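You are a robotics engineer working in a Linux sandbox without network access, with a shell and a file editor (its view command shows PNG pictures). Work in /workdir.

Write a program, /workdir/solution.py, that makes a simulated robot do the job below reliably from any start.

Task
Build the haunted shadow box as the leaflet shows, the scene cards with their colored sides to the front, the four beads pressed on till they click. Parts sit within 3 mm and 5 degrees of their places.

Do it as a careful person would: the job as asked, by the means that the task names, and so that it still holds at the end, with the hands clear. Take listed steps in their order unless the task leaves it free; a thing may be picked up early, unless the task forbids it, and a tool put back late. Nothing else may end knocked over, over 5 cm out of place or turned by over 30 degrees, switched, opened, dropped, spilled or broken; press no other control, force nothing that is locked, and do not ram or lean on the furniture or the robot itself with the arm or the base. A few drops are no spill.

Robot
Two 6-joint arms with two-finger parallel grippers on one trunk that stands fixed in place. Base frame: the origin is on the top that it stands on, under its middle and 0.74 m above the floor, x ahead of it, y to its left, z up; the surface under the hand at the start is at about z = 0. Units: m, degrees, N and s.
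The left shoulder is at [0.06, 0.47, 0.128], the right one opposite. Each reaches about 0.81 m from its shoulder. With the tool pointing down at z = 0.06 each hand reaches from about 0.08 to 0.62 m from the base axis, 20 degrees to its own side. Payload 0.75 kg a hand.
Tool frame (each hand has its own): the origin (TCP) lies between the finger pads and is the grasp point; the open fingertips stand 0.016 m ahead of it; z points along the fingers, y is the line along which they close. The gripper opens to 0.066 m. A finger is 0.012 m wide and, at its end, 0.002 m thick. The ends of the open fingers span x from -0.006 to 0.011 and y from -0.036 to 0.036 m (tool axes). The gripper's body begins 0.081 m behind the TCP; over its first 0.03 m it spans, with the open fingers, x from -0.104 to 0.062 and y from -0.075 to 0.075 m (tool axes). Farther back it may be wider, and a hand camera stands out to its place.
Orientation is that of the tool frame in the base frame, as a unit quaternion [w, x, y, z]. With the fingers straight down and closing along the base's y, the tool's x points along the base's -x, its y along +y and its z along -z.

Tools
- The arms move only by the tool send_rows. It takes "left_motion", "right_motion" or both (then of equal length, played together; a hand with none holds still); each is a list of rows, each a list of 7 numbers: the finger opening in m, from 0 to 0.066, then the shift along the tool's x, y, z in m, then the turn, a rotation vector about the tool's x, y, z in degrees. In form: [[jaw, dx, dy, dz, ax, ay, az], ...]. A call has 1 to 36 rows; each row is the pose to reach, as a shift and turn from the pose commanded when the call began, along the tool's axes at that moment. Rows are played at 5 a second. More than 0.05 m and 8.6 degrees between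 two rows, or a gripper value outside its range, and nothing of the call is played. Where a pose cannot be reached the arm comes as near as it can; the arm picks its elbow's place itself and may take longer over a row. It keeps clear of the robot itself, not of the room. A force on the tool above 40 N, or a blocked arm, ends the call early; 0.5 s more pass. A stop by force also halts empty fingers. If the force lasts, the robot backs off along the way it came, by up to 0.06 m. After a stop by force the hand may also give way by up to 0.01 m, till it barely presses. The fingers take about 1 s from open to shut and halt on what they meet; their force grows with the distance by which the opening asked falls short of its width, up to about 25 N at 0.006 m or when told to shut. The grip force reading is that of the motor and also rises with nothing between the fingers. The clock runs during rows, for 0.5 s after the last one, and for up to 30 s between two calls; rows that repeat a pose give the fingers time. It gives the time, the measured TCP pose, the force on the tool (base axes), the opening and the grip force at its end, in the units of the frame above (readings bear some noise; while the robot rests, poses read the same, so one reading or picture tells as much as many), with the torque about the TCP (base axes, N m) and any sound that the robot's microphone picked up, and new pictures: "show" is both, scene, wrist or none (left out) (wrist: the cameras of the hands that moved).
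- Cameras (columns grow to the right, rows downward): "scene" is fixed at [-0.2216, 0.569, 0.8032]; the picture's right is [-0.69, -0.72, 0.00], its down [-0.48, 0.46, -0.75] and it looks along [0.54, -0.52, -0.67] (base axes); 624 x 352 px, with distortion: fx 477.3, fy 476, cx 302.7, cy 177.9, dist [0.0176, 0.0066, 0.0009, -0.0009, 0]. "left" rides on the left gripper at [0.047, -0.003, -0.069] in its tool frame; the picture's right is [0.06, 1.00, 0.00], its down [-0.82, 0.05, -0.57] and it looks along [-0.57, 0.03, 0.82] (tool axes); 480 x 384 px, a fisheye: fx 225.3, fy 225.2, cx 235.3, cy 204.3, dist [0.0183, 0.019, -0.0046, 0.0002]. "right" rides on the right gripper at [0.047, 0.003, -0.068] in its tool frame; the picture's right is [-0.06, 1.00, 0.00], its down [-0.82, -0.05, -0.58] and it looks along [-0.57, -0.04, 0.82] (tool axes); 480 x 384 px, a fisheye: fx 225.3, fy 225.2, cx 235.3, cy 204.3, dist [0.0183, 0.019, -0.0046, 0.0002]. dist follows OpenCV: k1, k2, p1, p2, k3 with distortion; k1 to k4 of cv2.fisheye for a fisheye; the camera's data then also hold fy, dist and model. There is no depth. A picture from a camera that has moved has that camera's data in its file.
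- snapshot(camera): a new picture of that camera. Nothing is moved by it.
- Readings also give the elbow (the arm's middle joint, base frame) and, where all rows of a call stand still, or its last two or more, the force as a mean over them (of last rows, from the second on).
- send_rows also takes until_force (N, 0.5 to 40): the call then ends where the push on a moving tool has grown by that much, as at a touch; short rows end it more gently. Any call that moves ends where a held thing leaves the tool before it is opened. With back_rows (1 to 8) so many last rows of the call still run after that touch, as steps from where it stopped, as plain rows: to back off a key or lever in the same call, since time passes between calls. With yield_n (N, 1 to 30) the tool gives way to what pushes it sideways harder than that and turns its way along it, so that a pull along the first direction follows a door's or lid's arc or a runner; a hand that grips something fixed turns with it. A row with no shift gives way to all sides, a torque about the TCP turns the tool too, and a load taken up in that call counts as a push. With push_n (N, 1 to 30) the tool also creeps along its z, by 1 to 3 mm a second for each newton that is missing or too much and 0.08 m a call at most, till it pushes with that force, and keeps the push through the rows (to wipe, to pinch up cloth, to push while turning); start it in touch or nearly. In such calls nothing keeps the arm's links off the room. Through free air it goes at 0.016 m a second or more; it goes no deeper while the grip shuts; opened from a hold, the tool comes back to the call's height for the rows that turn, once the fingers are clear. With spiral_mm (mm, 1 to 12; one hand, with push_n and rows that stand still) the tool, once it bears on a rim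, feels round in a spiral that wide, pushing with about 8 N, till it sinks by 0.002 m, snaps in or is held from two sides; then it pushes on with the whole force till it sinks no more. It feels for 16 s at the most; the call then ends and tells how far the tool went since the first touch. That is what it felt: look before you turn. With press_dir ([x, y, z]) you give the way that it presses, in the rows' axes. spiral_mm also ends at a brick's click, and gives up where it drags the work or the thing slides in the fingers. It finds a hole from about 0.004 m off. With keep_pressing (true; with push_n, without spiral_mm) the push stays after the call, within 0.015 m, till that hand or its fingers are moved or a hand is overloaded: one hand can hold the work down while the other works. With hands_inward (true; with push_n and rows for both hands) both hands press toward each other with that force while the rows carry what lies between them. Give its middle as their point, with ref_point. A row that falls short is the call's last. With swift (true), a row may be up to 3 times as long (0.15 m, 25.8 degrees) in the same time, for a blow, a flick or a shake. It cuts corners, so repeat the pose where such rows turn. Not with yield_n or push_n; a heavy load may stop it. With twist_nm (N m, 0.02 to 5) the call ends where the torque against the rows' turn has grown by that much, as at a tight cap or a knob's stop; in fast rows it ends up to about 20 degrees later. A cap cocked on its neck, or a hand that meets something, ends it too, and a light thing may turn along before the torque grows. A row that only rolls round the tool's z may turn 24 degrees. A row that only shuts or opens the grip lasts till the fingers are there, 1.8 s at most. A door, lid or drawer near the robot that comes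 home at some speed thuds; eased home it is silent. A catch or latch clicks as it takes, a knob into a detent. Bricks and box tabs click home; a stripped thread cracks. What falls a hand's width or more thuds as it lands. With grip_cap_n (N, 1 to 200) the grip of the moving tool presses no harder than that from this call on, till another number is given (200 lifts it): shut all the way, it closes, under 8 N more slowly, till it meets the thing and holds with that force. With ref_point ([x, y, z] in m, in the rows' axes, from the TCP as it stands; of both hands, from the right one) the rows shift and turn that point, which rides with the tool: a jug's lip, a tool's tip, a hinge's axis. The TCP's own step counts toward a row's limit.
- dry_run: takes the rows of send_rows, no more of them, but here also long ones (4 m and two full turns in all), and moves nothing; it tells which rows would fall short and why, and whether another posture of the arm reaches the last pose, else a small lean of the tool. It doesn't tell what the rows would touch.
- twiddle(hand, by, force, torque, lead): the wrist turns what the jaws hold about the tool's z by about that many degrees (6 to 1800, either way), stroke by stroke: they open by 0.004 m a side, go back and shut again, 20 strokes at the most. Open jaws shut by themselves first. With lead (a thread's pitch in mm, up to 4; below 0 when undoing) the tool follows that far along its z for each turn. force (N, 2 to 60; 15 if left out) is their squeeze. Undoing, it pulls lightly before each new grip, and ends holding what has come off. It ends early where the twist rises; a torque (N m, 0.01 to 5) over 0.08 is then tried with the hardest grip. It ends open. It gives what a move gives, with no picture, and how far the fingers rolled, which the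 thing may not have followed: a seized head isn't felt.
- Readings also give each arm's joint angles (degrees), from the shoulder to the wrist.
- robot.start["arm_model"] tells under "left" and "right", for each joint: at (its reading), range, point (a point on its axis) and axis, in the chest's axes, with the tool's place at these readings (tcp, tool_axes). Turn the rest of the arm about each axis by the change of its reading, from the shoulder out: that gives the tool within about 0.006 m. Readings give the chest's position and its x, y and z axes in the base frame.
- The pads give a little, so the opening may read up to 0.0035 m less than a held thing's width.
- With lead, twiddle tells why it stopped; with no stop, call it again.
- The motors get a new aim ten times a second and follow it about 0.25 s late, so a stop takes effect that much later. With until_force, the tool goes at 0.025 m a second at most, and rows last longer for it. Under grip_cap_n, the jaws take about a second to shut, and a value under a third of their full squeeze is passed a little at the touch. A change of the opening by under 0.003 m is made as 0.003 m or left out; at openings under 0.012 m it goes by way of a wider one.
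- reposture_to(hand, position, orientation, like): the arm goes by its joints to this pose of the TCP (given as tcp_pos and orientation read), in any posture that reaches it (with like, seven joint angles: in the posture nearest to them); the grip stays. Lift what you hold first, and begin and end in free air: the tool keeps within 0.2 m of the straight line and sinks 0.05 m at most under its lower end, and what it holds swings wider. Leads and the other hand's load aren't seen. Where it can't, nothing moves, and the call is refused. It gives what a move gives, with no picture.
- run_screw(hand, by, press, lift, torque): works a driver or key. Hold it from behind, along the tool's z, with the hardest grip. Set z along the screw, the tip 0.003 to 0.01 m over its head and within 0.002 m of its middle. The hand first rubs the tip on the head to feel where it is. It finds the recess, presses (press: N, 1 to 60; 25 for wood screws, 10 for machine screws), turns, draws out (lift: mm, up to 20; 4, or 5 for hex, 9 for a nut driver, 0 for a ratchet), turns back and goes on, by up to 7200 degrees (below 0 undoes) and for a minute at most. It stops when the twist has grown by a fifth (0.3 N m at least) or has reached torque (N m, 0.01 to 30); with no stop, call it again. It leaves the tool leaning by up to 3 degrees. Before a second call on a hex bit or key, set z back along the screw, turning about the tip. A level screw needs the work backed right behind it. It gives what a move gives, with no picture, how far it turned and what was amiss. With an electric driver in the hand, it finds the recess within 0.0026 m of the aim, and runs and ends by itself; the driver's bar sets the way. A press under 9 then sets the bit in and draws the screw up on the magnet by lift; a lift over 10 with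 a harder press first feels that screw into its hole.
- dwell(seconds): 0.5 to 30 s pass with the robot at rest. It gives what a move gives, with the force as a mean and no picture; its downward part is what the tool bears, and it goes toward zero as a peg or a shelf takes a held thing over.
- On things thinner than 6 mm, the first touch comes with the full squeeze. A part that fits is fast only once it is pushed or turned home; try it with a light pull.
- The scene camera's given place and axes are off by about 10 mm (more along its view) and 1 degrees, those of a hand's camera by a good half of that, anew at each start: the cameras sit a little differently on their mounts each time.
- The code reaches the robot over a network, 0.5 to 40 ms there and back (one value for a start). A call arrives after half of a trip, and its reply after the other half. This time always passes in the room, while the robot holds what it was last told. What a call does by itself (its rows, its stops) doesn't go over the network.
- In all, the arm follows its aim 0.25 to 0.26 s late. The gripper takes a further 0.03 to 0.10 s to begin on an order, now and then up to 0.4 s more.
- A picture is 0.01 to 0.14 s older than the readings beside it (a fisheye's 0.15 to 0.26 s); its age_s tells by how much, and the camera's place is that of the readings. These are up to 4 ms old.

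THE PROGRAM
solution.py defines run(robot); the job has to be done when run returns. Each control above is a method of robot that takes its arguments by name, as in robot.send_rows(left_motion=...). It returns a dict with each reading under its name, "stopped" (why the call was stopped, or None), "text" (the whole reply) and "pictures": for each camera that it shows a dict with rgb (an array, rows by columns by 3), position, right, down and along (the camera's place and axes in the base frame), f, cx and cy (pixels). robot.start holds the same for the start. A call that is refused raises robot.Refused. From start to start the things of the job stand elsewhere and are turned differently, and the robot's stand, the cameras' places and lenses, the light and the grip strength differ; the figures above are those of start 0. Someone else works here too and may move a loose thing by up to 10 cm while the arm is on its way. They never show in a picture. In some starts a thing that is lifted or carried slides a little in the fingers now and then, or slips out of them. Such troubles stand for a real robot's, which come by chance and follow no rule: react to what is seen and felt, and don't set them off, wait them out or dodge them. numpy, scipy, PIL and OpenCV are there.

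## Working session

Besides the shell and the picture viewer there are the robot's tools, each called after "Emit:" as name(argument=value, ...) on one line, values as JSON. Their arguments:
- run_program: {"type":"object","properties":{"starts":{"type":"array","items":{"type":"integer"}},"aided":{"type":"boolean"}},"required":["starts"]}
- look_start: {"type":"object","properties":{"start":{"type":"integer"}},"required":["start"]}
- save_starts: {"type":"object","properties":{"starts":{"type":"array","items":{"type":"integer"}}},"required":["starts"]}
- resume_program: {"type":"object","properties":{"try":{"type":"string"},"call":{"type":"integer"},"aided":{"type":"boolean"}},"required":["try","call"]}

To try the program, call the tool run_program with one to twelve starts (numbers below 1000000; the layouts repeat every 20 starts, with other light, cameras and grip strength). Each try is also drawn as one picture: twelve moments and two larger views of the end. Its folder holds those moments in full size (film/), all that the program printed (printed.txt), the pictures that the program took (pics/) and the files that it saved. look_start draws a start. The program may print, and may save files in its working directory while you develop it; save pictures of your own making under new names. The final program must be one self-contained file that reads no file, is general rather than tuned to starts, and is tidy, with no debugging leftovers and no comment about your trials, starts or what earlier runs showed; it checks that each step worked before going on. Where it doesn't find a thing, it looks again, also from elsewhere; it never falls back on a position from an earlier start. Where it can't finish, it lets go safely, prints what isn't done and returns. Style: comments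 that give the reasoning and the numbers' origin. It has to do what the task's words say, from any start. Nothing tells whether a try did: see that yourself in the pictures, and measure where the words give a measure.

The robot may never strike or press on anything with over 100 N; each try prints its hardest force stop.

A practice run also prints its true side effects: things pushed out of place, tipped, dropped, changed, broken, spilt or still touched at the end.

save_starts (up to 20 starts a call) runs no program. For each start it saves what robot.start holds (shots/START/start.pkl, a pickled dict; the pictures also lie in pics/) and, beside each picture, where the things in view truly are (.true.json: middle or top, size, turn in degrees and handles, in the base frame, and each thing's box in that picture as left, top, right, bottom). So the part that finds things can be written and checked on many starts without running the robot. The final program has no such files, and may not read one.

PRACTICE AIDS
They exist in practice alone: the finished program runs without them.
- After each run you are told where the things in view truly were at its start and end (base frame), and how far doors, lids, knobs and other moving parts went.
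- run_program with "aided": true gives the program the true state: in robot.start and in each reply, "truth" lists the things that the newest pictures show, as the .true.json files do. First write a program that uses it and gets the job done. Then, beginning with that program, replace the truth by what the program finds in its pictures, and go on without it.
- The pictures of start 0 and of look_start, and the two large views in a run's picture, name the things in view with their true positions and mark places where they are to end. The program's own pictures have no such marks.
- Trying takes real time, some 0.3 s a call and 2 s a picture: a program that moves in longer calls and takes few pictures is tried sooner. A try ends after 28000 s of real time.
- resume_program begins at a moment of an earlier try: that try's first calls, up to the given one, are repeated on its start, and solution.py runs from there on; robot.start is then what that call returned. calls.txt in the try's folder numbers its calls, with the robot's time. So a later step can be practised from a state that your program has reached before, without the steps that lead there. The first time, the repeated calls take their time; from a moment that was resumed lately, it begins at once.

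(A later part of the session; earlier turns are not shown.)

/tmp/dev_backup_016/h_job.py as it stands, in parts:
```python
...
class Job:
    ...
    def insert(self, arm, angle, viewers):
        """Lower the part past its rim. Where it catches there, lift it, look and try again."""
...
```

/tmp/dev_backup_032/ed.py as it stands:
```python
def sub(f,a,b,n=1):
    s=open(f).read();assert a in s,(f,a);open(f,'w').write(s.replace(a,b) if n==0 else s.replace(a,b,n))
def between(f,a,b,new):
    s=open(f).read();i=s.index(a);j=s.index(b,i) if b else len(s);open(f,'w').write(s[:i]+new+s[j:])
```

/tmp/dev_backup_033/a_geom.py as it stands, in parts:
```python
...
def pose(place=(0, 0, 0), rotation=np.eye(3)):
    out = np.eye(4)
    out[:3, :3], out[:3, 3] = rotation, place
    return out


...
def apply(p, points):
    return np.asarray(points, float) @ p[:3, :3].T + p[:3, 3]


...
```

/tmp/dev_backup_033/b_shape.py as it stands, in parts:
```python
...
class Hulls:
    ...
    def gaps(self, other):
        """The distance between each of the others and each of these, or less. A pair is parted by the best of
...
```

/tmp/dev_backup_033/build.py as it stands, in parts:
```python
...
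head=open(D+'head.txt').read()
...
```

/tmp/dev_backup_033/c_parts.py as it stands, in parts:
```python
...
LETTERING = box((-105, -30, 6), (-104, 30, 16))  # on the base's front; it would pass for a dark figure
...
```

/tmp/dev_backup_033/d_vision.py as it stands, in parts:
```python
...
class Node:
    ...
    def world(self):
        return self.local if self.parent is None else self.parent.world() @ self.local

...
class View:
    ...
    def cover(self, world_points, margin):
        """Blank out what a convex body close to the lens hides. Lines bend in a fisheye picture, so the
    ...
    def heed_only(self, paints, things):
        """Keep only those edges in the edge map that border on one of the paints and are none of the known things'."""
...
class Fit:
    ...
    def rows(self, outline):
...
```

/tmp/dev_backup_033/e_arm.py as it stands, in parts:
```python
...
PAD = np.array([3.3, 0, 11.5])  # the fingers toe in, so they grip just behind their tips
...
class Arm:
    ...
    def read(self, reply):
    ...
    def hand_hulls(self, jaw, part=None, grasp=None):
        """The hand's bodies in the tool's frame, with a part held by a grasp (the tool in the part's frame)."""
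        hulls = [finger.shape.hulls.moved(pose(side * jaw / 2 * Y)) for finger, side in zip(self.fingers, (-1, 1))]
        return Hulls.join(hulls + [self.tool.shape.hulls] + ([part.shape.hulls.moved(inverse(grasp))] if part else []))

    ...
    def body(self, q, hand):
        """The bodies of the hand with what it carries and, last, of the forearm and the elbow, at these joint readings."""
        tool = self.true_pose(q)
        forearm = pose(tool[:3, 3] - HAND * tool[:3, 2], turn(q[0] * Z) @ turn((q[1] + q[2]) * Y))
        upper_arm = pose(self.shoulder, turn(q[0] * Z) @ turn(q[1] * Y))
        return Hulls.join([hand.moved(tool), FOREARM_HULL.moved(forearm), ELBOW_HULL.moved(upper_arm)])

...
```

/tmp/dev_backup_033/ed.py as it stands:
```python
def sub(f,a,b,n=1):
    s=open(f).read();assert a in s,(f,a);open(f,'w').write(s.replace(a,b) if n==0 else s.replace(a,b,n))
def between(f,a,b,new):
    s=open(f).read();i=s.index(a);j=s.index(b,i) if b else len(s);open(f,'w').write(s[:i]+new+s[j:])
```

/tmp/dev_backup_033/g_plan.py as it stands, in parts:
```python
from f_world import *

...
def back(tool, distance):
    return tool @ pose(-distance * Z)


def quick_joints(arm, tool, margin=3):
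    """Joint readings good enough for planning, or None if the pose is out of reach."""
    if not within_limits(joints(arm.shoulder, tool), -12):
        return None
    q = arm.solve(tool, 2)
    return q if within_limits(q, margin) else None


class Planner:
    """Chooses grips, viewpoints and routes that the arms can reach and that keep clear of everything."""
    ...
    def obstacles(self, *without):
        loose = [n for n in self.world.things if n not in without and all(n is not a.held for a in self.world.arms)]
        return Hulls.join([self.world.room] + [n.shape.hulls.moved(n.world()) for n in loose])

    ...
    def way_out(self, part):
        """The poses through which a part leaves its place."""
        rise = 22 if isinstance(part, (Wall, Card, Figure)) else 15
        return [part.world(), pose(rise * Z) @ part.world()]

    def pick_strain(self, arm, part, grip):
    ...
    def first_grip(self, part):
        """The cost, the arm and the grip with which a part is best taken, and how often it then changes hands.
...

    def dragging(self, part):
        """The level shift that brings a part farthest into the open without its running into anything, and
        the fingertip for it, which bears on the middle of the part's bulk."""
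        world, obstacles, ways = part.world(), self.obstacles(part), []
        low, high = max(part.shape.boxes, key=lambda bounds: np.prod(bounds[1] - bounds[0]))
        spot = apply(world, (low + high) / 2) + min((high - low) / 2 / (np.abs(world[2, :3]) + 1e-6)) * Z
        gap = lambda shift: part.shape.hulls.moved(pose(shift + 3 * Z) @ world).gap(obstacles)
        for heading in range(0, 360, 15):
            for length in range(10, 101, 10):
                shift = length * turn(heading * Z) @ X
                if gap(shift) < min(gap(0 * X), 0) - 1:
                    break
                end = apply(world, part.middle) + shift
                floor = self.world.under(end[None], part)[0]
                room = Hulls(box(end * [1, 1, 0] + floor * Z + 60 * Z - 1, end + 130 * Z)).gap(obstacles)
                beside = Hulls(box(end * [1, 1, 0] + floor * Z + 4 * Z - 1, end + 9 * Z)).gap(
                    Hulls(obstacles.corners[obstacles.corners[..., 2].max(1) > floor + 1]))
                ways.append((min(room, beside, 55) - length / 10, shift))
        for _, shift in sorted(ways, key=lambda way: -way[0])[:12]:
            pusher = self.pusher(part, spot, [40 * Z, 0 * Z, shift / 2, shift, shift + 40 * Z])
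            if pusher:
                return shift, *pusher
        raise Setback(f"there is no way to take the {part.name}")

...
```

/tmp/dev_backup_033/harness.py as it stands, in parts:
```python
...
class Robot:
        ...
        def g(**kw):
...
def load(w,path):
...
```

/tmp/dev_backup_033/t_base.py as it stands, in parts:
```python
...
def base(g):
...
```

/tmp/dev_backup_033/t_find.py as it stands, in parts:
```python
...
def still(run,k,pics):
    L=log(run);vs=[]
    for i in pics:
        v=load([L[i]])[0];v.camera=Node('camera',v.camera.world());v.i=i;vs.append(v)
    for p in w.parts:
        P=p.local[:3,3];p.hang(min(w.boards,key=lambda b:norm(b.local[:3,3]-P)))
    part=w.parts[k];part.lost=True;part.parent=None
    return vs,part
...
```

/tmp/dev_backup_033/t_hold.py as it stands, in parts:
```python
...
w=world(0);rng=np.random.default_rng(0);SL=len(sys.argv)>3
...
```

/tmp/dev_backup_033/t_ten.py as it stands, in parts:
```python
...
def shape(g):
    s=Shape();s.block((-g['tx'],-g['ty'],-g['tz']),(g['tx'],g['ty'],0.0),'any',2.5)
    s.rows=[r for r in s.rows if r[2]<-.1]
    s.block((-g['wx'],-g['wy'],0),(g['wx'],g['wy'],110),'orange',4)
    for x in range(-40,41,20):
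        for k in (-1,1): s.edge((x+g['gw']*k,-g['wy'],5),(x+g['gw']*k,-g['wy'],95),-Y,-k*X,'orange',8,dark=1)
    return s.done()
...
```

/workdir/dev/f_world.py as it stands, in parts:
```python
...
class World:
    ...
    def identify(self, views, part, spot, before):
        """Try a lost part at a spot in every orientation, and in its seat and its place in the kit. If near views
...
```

```bash
cd /workdir/dev; cat > t_c47.py <<'E'
import sys
A=sys.argv[:];del sys.argv[1:]
from t_find import *
import harness
np.set_printoptions(precision=2)
P=Planner(w);harness.load(w,'../runs/034_start47/cp_5.pkl')
for pics,spot in (((61,62,63),(329,158,19)),((73,74,75),(312,153,19)),((79,80,81),(309,157,19))):
    vs,part=still('034_start47',5,pics)
    for v in vs: v.cover(apply(w.base.local,LETTERING),0);v.heed_only([part.shape.paint[0],*part.shape.rear],w.things)
    w.identify(vs,part,np.array(spot,float),part.board.local@part.place)
    for a in w.arms: a.opening=a.jaw=66
    t=time.process_time();c,arm,g,n=P.first_grip(part);print(c,arm and arm.name,g and (g.width,g.sink,g.tool[:3,3]),n,time.process_time()-t)
E
OMP_NUM_THREADS=1 python3 t_c47.py | grep -v twins | cut -c1-160
```

```text
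dbg [329. 158.  19.] 0.53 [39 64 14 13] [329. 158.  60.] [-0.67 -0.    0.74]
inf None None 0 0.8485391129999975
dbg [312. 153.  19.] 0.62 [  4  18 130 122] [312. 153.  32.] [-0.98 -0.    0.22]
inf None None 0 1.1749460139999996
dbg [309. 157.  19.] 0.77 [126   4  10   2] [309. 157.  32.] [-0.98 -0.01  0.21]
inf None None 0 1.1510262150000017
```

```bash
cd /workdir/dev; cat >> t_c47.py <<'E'
    names=['room']*len(w.room.corners)+[n.name for n in w.things if n is not part for _ in n.shape.hulls.corners];O=P.obstacles(part);rows=[]
    for g in part.grips+part.spare_grips:
        if g.sink and abs(part.world()[2,0])<.85: continue
        tool=part.world()@g.tool;tools=[back(tool,60),back(tool,25)]+[p@g.tool for p in P.way_out(part)]
        for a in w.arms:
            qs=[quick_joints(a,t) for t in tools]
            if any(q is None for q in qs): continue
            G=np.array([a.body(q,a.hand_hulls(g.jaw)).gaps(O) for q in qs]);i=np.unravel_index(G.argmin(),G.shape)
            rows.append((round(G.min(),1),a.name,round(g.width,1),round(g.sink,1),apply(g.tool,PAD).round().tolist(),tool[:3,2].round(1).tolist(),int(i[0]),names[i[1]],int(i[2])))
    for r in sorted(rows,reverse=True)[:5]: print('   ',*r)
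E
OMP_NUM_THREADS=1 python3 t_c47.py | grep -v twins | cut -c1-160
```

```text
dbg [329. 158.  19.] 0.53 [39 64 14 13] [329. 158.  60.] [-0.67 -0.    0.74]
inf None None 0 0.8608630220000002
    -2.2 right 16.0 0 [0.0, -45.0, 100.0] [0.7, 0.2, -0.7] 2 white card 0
    -3.0 left 16.0 0 [0.0, -45.0, 100.0] [0.7, -0.1, -0.7] 2 white card 2
    -3.7 left 16.0 0 [0.0, -45.0, 100.0] [0.7, -0.3, -0.6] 2 white card 0
    -3.9 left 16.0 0 [0.0, -45.0, 100.0] [0.7, -0.3, -0.6] 2 white card 2
    -4.0 right 16.0 0 [0.0, 8.0, 100.0] [0.7, 0.4, -0.6] 2 white card 0
dbg [312. 153.  19.] 0.62 [  4  18 130 122] [312. 153.  32.] [-0.98 -0.    0.22]
inf None None 0 1.087057276000003
    -1.5 left 16.0 3.0 [-7.0, -45.0, 100.0] [0.2, -0.1, -1.0] 2 white card 0
    -8.0 left 16.0 0 [0.0, -45.0, 100.0] [0.2, -0.1, -1.0] 2 wall 5
    -8.3 left 16.0 3.0 [-7.0, -45.0, 100.0] [0.2, -0.1, -1.0] 2 base 3
    -8.4 left 16.0 3.1 [-8.0, 10.0, 100.0] [0.1, -0.3, -0.9] 2 white card 0
    -8.8 left 16.0 0 [0.0, 8.0, 100.0] [0.1, -0.3, -0.9] 2 white card 0
dbg [309. 157.  19.] 0.77 [126   4  10   2] [309. 157.  32.] [-0.98 -0.01  0.21]
inf None None 0 1.0473339549999992
    -4.5 left 16.0 3.0 [-7.0, -45.0, 100.0] [0.2, -0.1, -1.0] 2 white card 0
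    -5.4 left 16.0 3.0 [-7.0, -45.0, 100.0] [0.2, -0.1, -1.0] 2 base 3
    -6.1 left 16.0 0 [0.0, -45.0, 100.0] [0.2, -0.1, -1.0] 2 base 3
    -8.0 left 16.0 0 [0.0, -45.0, 100.0] [0.2, -0.1, -1.0] 2 wall 5
    -10.8 left 16.0 3.1 [-8.0, 10.0, 100.0] [0.1, -0.3, -0.9] 2 white card 0
```

```bash
cd /workdir/dev; cat > /tmp/e4.py <<'E'
import sys; sys.path.insert(0,'/workdir/dev')
from ed import *
sub('g_plan.py','''        """The level shift that brings a part farthest into the open without its running into anything, and
        the fingertip for it, which bears on the middle of the part's bulk."""
''','''        """The level shift that brings a part farthest into the open without its running into anything, if
        possible to where a grip gets at it; and the fingertip for it, which bears on the middle of the part's bulk."""
''')
sub('g_plan.py','''        for _, shift in sorted(ways, key=lambda way: -way[0])[:12]:
            pusher''','''        shifts = [shift for _, shift in sorted(ways, key=lambda way: -way[0])]
        for shift in chain((shift for shift in shifts if self.takeable(part, shift)), shifts[:12]):
            pusher''')
sub('g_plan.py','''    def dragging(self, part):''','''    def takeable(self, part, shift):
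        """Would some grip get at a part, with 3 mm to spare, if it were shifted?"""
        parent, local = part.parent, part.local
        part.parent, part.local = None, pose(shift) @ part.world()
        found = any(self.pick_strain(arm, part, grip) < 5 for grip in part.grips + part.spare_grips for arm in self.world.arms)
        part.parent, part.local = parent, local
        return found

    def dragging(self, part):''')
sub('g_plan.py','from f_world import *','from itertools import chain\nfrom f_world import *')
E
python3 /tmp/e4.py; cat build.py | head -30; cat head.txt | tail -8; python3 - <<'E'
s=open('t_c47.py').read();s=s[:s.index("    names=")]+"    t=time.process_time();d=P.dragging(part);print('drag',d[0],d[1].name,P.takeable(part,d[0]),time.process_time()-t)\n";open('t_c47.py','w').write(s)
E
OMP_NUM_THREADS=1 python3 t_c47.py | grep -v twins | cut -c1-160
```

```text
import re,sys,ast,builtins
D='/workdir/dev/'
head=open(D+'head.txt').read()
body=[]
for f,title in (('a_geom','Geometry'),('b_shape','Shapes'),('c_parts','The kit and the robot'),('d_vision','Seeing'),('e_arm','The arms'),('f_world','The parts and their places'),('g_plan','Planning'),('h_job','The job')):
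    lines=[l for l in open(D+f+'.py').read().split('\n') if not re.match(r'(from|import) ',l) and not re.match(r'\s*print\("(grip|hover|probe|rocked|seen|end|press|slid|dbg)\b',l)]
    text='\n'.join(lines).strip('\n')
    body.append(f'# ======== {title} ========\n\n'+('\n' if text.startswith(('def ','class ')) else '')+text)
src=head+'\n\n\n'.join(body)+'\n'
t=ast.parse(src)
used={n.id for n in ast.walk(t) if isinstance(n,ast.Name) and isinstance(n.ctx,ast.Load)}
defined={n.id for n in ast.walk(t) if isinstance(n,ast.Name) and isinstance(n.ctx,ast.Store)}|{n.name for n in ast.walk(t) if isinstance(n,(ast.FunctionDef,ast.ClassDef,ast.ExceptHandler))}|{a.arg for a in ast.walk(t) if isinstance(a,ast.arg)}|{(a.asname or a.name) for n in ast.walk(t) if isinstance(n,(ast.Import,ast.ImportFrom)) for a in n.names}
assert not used-defined-set(dir(builtins)),used-defined-set(dir(builtins))
assert src.count('print(')==3,[l for l in src.split('\n') if 'print(' in l]
exec(compile(src,'solution','exec'),{})
open(sys.argv[1] if len(sys.argv)>1 else '/workdir/solution.py','w').write(src)
print('built',len(src.split('\n')),'lines; over 130:',[i+1 for i,l in enumerate(src.split('\n')) if len(l)>130])
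from contextlib import suppress

import cv2
import numpy as np
from scipy.linalg import block_diag, eigh
from scipy.spatial.transform import Rotation


dbg [329. 158.  19.] 0.53 [39 64 14 13] [329. 158.  60.] [-0.67 -0.    0.74]
inf None None 0 0.8635109940000021
drag [-21.21  21.21   0.  ] left True 1.2999682200000038
dbg [312. 153.  19.] 0.62 [  4  18 130 122] [312. 153.  32.] [-0.98 -0.    0.22]
inf None None 0 1.175231224000001
drag [-14.14  14.14   0.  ] left True 13.750857077999996
dbg [309. 157.  19.] 0.77 [126   4  10   2] [309. 157.  32.] [-0.98 -0.01  0.21]
inf None None 0 1.1489630530000028
drag [-14.14  14.14   0.  ] left True 15.652732658999994
```

```bash
cd /workdir; ls dev; cat dev/head.txt; cat dev/build.py; cat dev/use.sh; cat dev/sum3.sh
```

```text
__pycache__
a_geom.py
b_shape.py
build.py
c_parts.py
d_vision.py
devv.py
driver.py
e_arm.py
ed.py
f_world.py
g_plan.py
h_job.py
harness.py
head.txt
lib.py
sum.sh
sum2.sh
sum3.sh
t_a.py
t_at.py
t_b.py
t_base.py
t_bead.py
t_bias.py
t_c.py
t_c42.py
t_c47.py
t_card.py
t_cg.py
t_col.py
t_crop.py
t_edge.py
t_end.py
t_fig.py
t_find.py
t_fine.py
t_finger.py
t_held.py
t_hold.py
t_hold2.py
t_hull.py
t_id.py
t_insp.py
t_leaf.py
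t_leaf2.py
t_lean.py
t_lie.py
t_moved.py
t_near.py
t_paint.py
t_plan.py
t_pump.py
t_rack.py
t_route.py
t_route2.py
t_sag.py
t_sh.py
t_sh2.py
t_sheet.py
t_slide.py
t_ten.py
t_tray.py
t_tray2.py
t_true.py
t_twin.py
t_twin2.py
t_wall.py
t_why.py
t_x.py
t_x2.py
t_x3.py
t_x4.py
t_x5.py
t_zoom.py
taps.py
use.sh
"""Builds the haunted shadow box in the leaflet's order: candles, walls, cards, roof, beads, figures.

The arms' readings are off by more than the parts have play, so the hands' cameras steer every step. Edge
models of the kit are fitted to their pictures, and one filter learns from these fits where the three boards
stand and how each arm truly moves. A part is looked at before it is taken, changes hands if the hand that
reaches it cannot seat it, goes into its seat while the other hand's camera watches, and is looked at again.
Whatever goes wrong is a Setback: the job gets its hands clear, seeks what has moved or fallen, and goes on.

Lengths are in mm and angles in degrees; poses are 4x4 matrices.
"""

from contextlib import suppress

import cv2
import numpy as np
from scipy.linalg import block_diag, eigh
from scipy.spatial.transform import Rotation


import re,sys,ast,builtins
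D='/workdir/dev/'
head=open(D+'head.txt').read()
body=[]
for f,title in (('a_geom','Geometry'),('b_shape','Shapes'),('c_parts','The kit and the robot'),('d_vision','Seeing'),('e_arm','The arms'),('f_world','The parts and their places'),('g_plan','Planning'),('h_job','The job')):
    lines=[l for l in open(D+f+'.py').read().split('\n') if not re.match(r'(from|import) ',l) and not re.match(r'\s*print\("(grip|hover|probe|rocked|seen|end|press|slid|dbg)\b',l)]
    text='\n'.join(lines).strip('\n')
    body.append(f'# ======== {title} ========\n\n'+('\n' if text.startswith(('def ','class ')) else '')+text)
src=head+'\n\n\n'.join(body)+'\n'
t=ast.parse(src)
used={n.id for n in ast.walk(t) if isinstance(n,ast.Name) and isinstance(n.ctx,ast.Load)}
defined={n.id for n in ast.walk(t) if isinstance(n,ast.Name) and isinstance(n.ctx,ast.Store)}|{n.name for n in ast.walk(t) if isinstance(n,(ast.FunctionDef,ast.ClassDef,ast.ExceptHandler))}|{a.arg for a in ast.walk(t) if isinstance(a,ast.arg)}|{(a.asname or a.name) for n in ast.walk(t) if isinstance(n,(ast.Import,ast.ImportFrom)) for a in n.names}
assert not used-defined-set(dir(builtins)),used-defined-set(dir(builtins))
assert src.count('print(')==3,[l for l in src.split('\n') if 'print(' in l]
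exec(compile(src,'solution','exec'),{})
open(sys.argv[1] if len(sys.argv)>1 else '/workdir/solution.py','w').write(src)
print('built',len(src.split('\n')),'lines; over 130:',[i+1 for i,l in enumerate(src.split('\n')) if len(l)>130])
# use.sh ONLY DROPS [RESUME]
sed "s|^ONLY=None|ONLY=$1|; s|^DROPS={}|DROPS=$2|; s|^RESUME=None|RESUME=${3:-None}|" /workdir/dev/driver.py > /workdir/solution.py
for d in /workdir/runs/$1_start*; do echo "== $(basename $d)"; grep -v "^  \[\|^      \|^grip\|^hover\|^probe\|^seen\|^end\|^press\|^checkpoint\|^rocked\|^slid\|^  File\|^    \|^Traceback\|^===== wall\|^STEP pick [a-z ]*\[[0-9]*\] pic [0-9]*  $" $d/dbg.txt | sed 's/array//g; s/  */ /g' | cut -c1-130 | grep -v -i "heard.*snap" | grep -v "send_rows:" | tail -n +2 | head -${2:-36}; done
```

```bash
cd /workdir; cp -r dev /tmp/dev_backup_034b; sed -i 's/^from contextlib import suppress$/from contextlib import suppress\nfrom itertools import chain/' dev/head.txt; python3 dev/build.py; diff /tmp/solution_033.py solution.py; grep -n "chain" solution.py
```

```text
built 2436 lines; over 130: []
12a13
> from itertools import chain
1256c1257,1258
<     depth, drop, play, crown, rests = WALL_HEIGHT, 11, 2, CARD_HEIGHT * Z, (0 * Y, 90 * Y, -90 * Y)
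---
>     depth, drop, play, crown = WALL_HEIGHT, 11, 2, CARD_HEIGHT * Z
>     rests = [lean * Y for lean in (0, 90, -90, 15, -15, 30, -30, 45, -45, 60, -60, 75, -75)]
1269,1270c1271,1275
<         bars = {"blue": [((0, -44, 96.5), 23.5, 90), ((0, -68, 70.4), 20, 0)], "purple": [b for b in bars if b[0][1] < 20],
<                 "black": bars + [((0, y, 13), 26, 90) for y in (-45, 45)]}.get(colour, bars)
---
>         bars = {"blue": [((0, -44, 96.5), 23.5, 90), ((0, -68, 70.4), 20, 0)],
>                 "purple": [bar for bar in bars if bar[0][1] < 20]}.get(colour, bars)
>         for y in {"blue": (), "black": (-45, 45)}.get(colour, (0,)):
>             ground = min(z for _, z in SCENERY[colour][1])
>             bars.append(((0, y, ground / 2), ground, 90))
1543a1549,1552
>         # The best few get a second go from where the first has brought them, each also back to front and upside down.
>         flips = [pose(part.middle, turn(180 * axis)) @ pose(-part.middle) for axis in (0 * X, X, Y, Z)]
>         results += [self.bear_out(views, part, local @ flip)
>                     for _, local in sorted(results, key=lambda result: -result[0])[:4] for flip in flips]
1555d1563
<             flips = [pose(part.middle, turn(180 * axis)) @ pose(-part.middle) for axis in (0 * X, X, Y, Z)]
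1743a1752,1759
>     def takeable(self, part, shift):
>         """Would some grip get at a part, with 3 mm to spare, if it were shifted?"""
>         parent, local = part.parent, part.local
>         part.parent, part.local = None, pose(shift) @ part.world()
>         found = any(self.pick_strain(arm, part, grip) < 5 for grip in part.grips + part.spare_grips for arm in self.world.arms)
>         part.parent, part.local = parent, local
>         return found
> 
1745,1746c1761,1762
<         """The level shift that brings a part farthest into the open without its running into anything, and
<         the fingertip for it, which bears on the middle of the part's bulk."""
---
>         """The level shift that brings a part farthest into the open without its running into anything, if
>         possible to where a grip gets at it; and the fingertip for it, which bears on the middle of the part's bulk."""
1762c1778,1779
<         for _, shift in sorted(ways, key=lambda way: -way[0])[:12]:
---
>         shifts = [shift for _, shift in sorted(ways, key=lambda way: -way[0])]
>         for shift in chain((shift for shift in shifts if self.takeable(part, shift)), shifts[:12]):
13:from itertools import chain
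443:    def chain(self):
444:        return [self] + (self.parent.chain() if self.parent else [])
726:            sign = (node in outline.node.chain()) - (node in outline.view.camera.chain())
787:            sign = (mover in targets[0].chain()) - (mover in view.camera.chain())
1482:            if node is not part and node in self.things and node.chain()[-1] in self.boards:
1779:        for shift in chain((shift for shift in shifts if self.takeable(part, shift)), shifts[:12]):
1856:        scene = [n for n in self.world.scene if arm.tool not in n.chain()]
```

```bash
cd /workdir; sed -i 's/^from itertools import chain$/import itertools/' dev/g_plan.py; sed -i 's/for shift in chain((shift/for shift in itertools.chain((shift/' dev/g_plan.py; python3 - <<'E'
p='/workdir/dev/head.txt'
s=open(p).read().replace('from contextlib import suppress\nfrom itertools import chain','import itertools\nfrom contextlib import suppress')
open(p,'w').write(s)
E
grep -n "itertools" dev/*.py dev/head.txt; python3 dev/build.py; cp solution.py /tmp/solution_035.py; cat dev/driver.py
```

```text
dev/g_plan.py:1:import itertools
dev/g_plan.py:208:        for shift in itertools.chain((shift for shift in shifts if self.takeable(part, shift)), shifts[:12]):
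dev/head.txt:12:import itertools
built 2436 lines; over 130: []
import sys; sys.path.insert(0,'/workdir/dev')
import harness,traceback,pickle,os
import h_job
from h_job import *
h=harness.h
RESUME=None
ONLY=None   # part indices
DROPS={}    # part index: count
h.cap=1100
_install=Job.install
def install(J,part):
    w=J.world;k=w.parts.index(part)
    if not h.world: h.world=w;h.drops={w.parts[i]:n for i,n in DROPS.items()}
    if part.parent is w.base and not part.lost or ONLY and k not in ONLY: J.to_do.remove(part);return
    harness.save(w,k);print('=====',part.name)
    try: _install(J,part)
    except Setback as e:
        raise
Job.install=install
_go=Job.go_along
def go(arm,path):
    h.travelling=True
    try: _go(arm,path)
    finally: h.travelling=False
Job.go_along=staticmethod(go)
def traced(name):
    f=getattr(Job,name)
    def g(J,*a):
        t=[(x['name'],np.round(np.array(x['centre'])*1000),np.round(np.array(x['size'])*1000),x['yaw']) for x in h.truth or [] if getattr(a[0],'name','?').split()[0] in x['name']] if name=='pick' else ''
        print('STEP',name,getattr(a[0],'name',''),f'[{h.n}] pic {len(h.log)}',t if name=='pick' and a[0].was_lost else '',apply(a[0].world(),a[0].middle).round() if name=='pick' and a[0].was_lost else '')
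        if name=='find': a[0].was_lost=True
        return f(J,*a)
    setattr(Job,name,g)
Part.was_lost=False
for n in ('find','pick','hand_over','examine','set_down','drag'):
    if hasattr(Job,n): traced(n)
MISS=0
if MISS:
    h.inject=None;_aim=Job.aim;_tap=Job.tap_in
    def tap(J,arm,*a):
        if isinstance(arm.held,Figure) and not hasattr(arm.held,'missed'): arm.held.missed=1;h.inject=MISS*turn(h.rng.uniform(0,360)*Z)@X;print('dbg inject',h.inject)
        return _tap(J,arm,*a)
    Job.tap_in=tap
    Job.aim=lambda J,arm,angle,shift,tilt=(0,0,0):_aim(J,arm,angle,shift+(0 if h.inject is None else h.inject),tilt)
    def pr(*a,**k):
        if a[0]=='probe': h.inject=None
        print(*a,**k)
    h_job.print=pr
LOST=None
def prep(J):
    w=J.world;harness.load(w,RESUME)
    if LOST:
        p=w.parts[LOST];p.hang(None);p.lost=True
        for a in w.arms: a.anchor_command()
if RESUME: Job.prepare=prep
if ONLY or DROPS: Job.inspect=lambda J: None
def run(robot):
    h.rng=np.random.default_rng(0 if RESUME else int(robot.start['pictures']['left']['rgb'].sum()))
    robot=harness.start(robot)
    try: h_job.run(robot)
    except Exception: traceback.print_exc(file=sys.stdout)
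    harness.finish()
```

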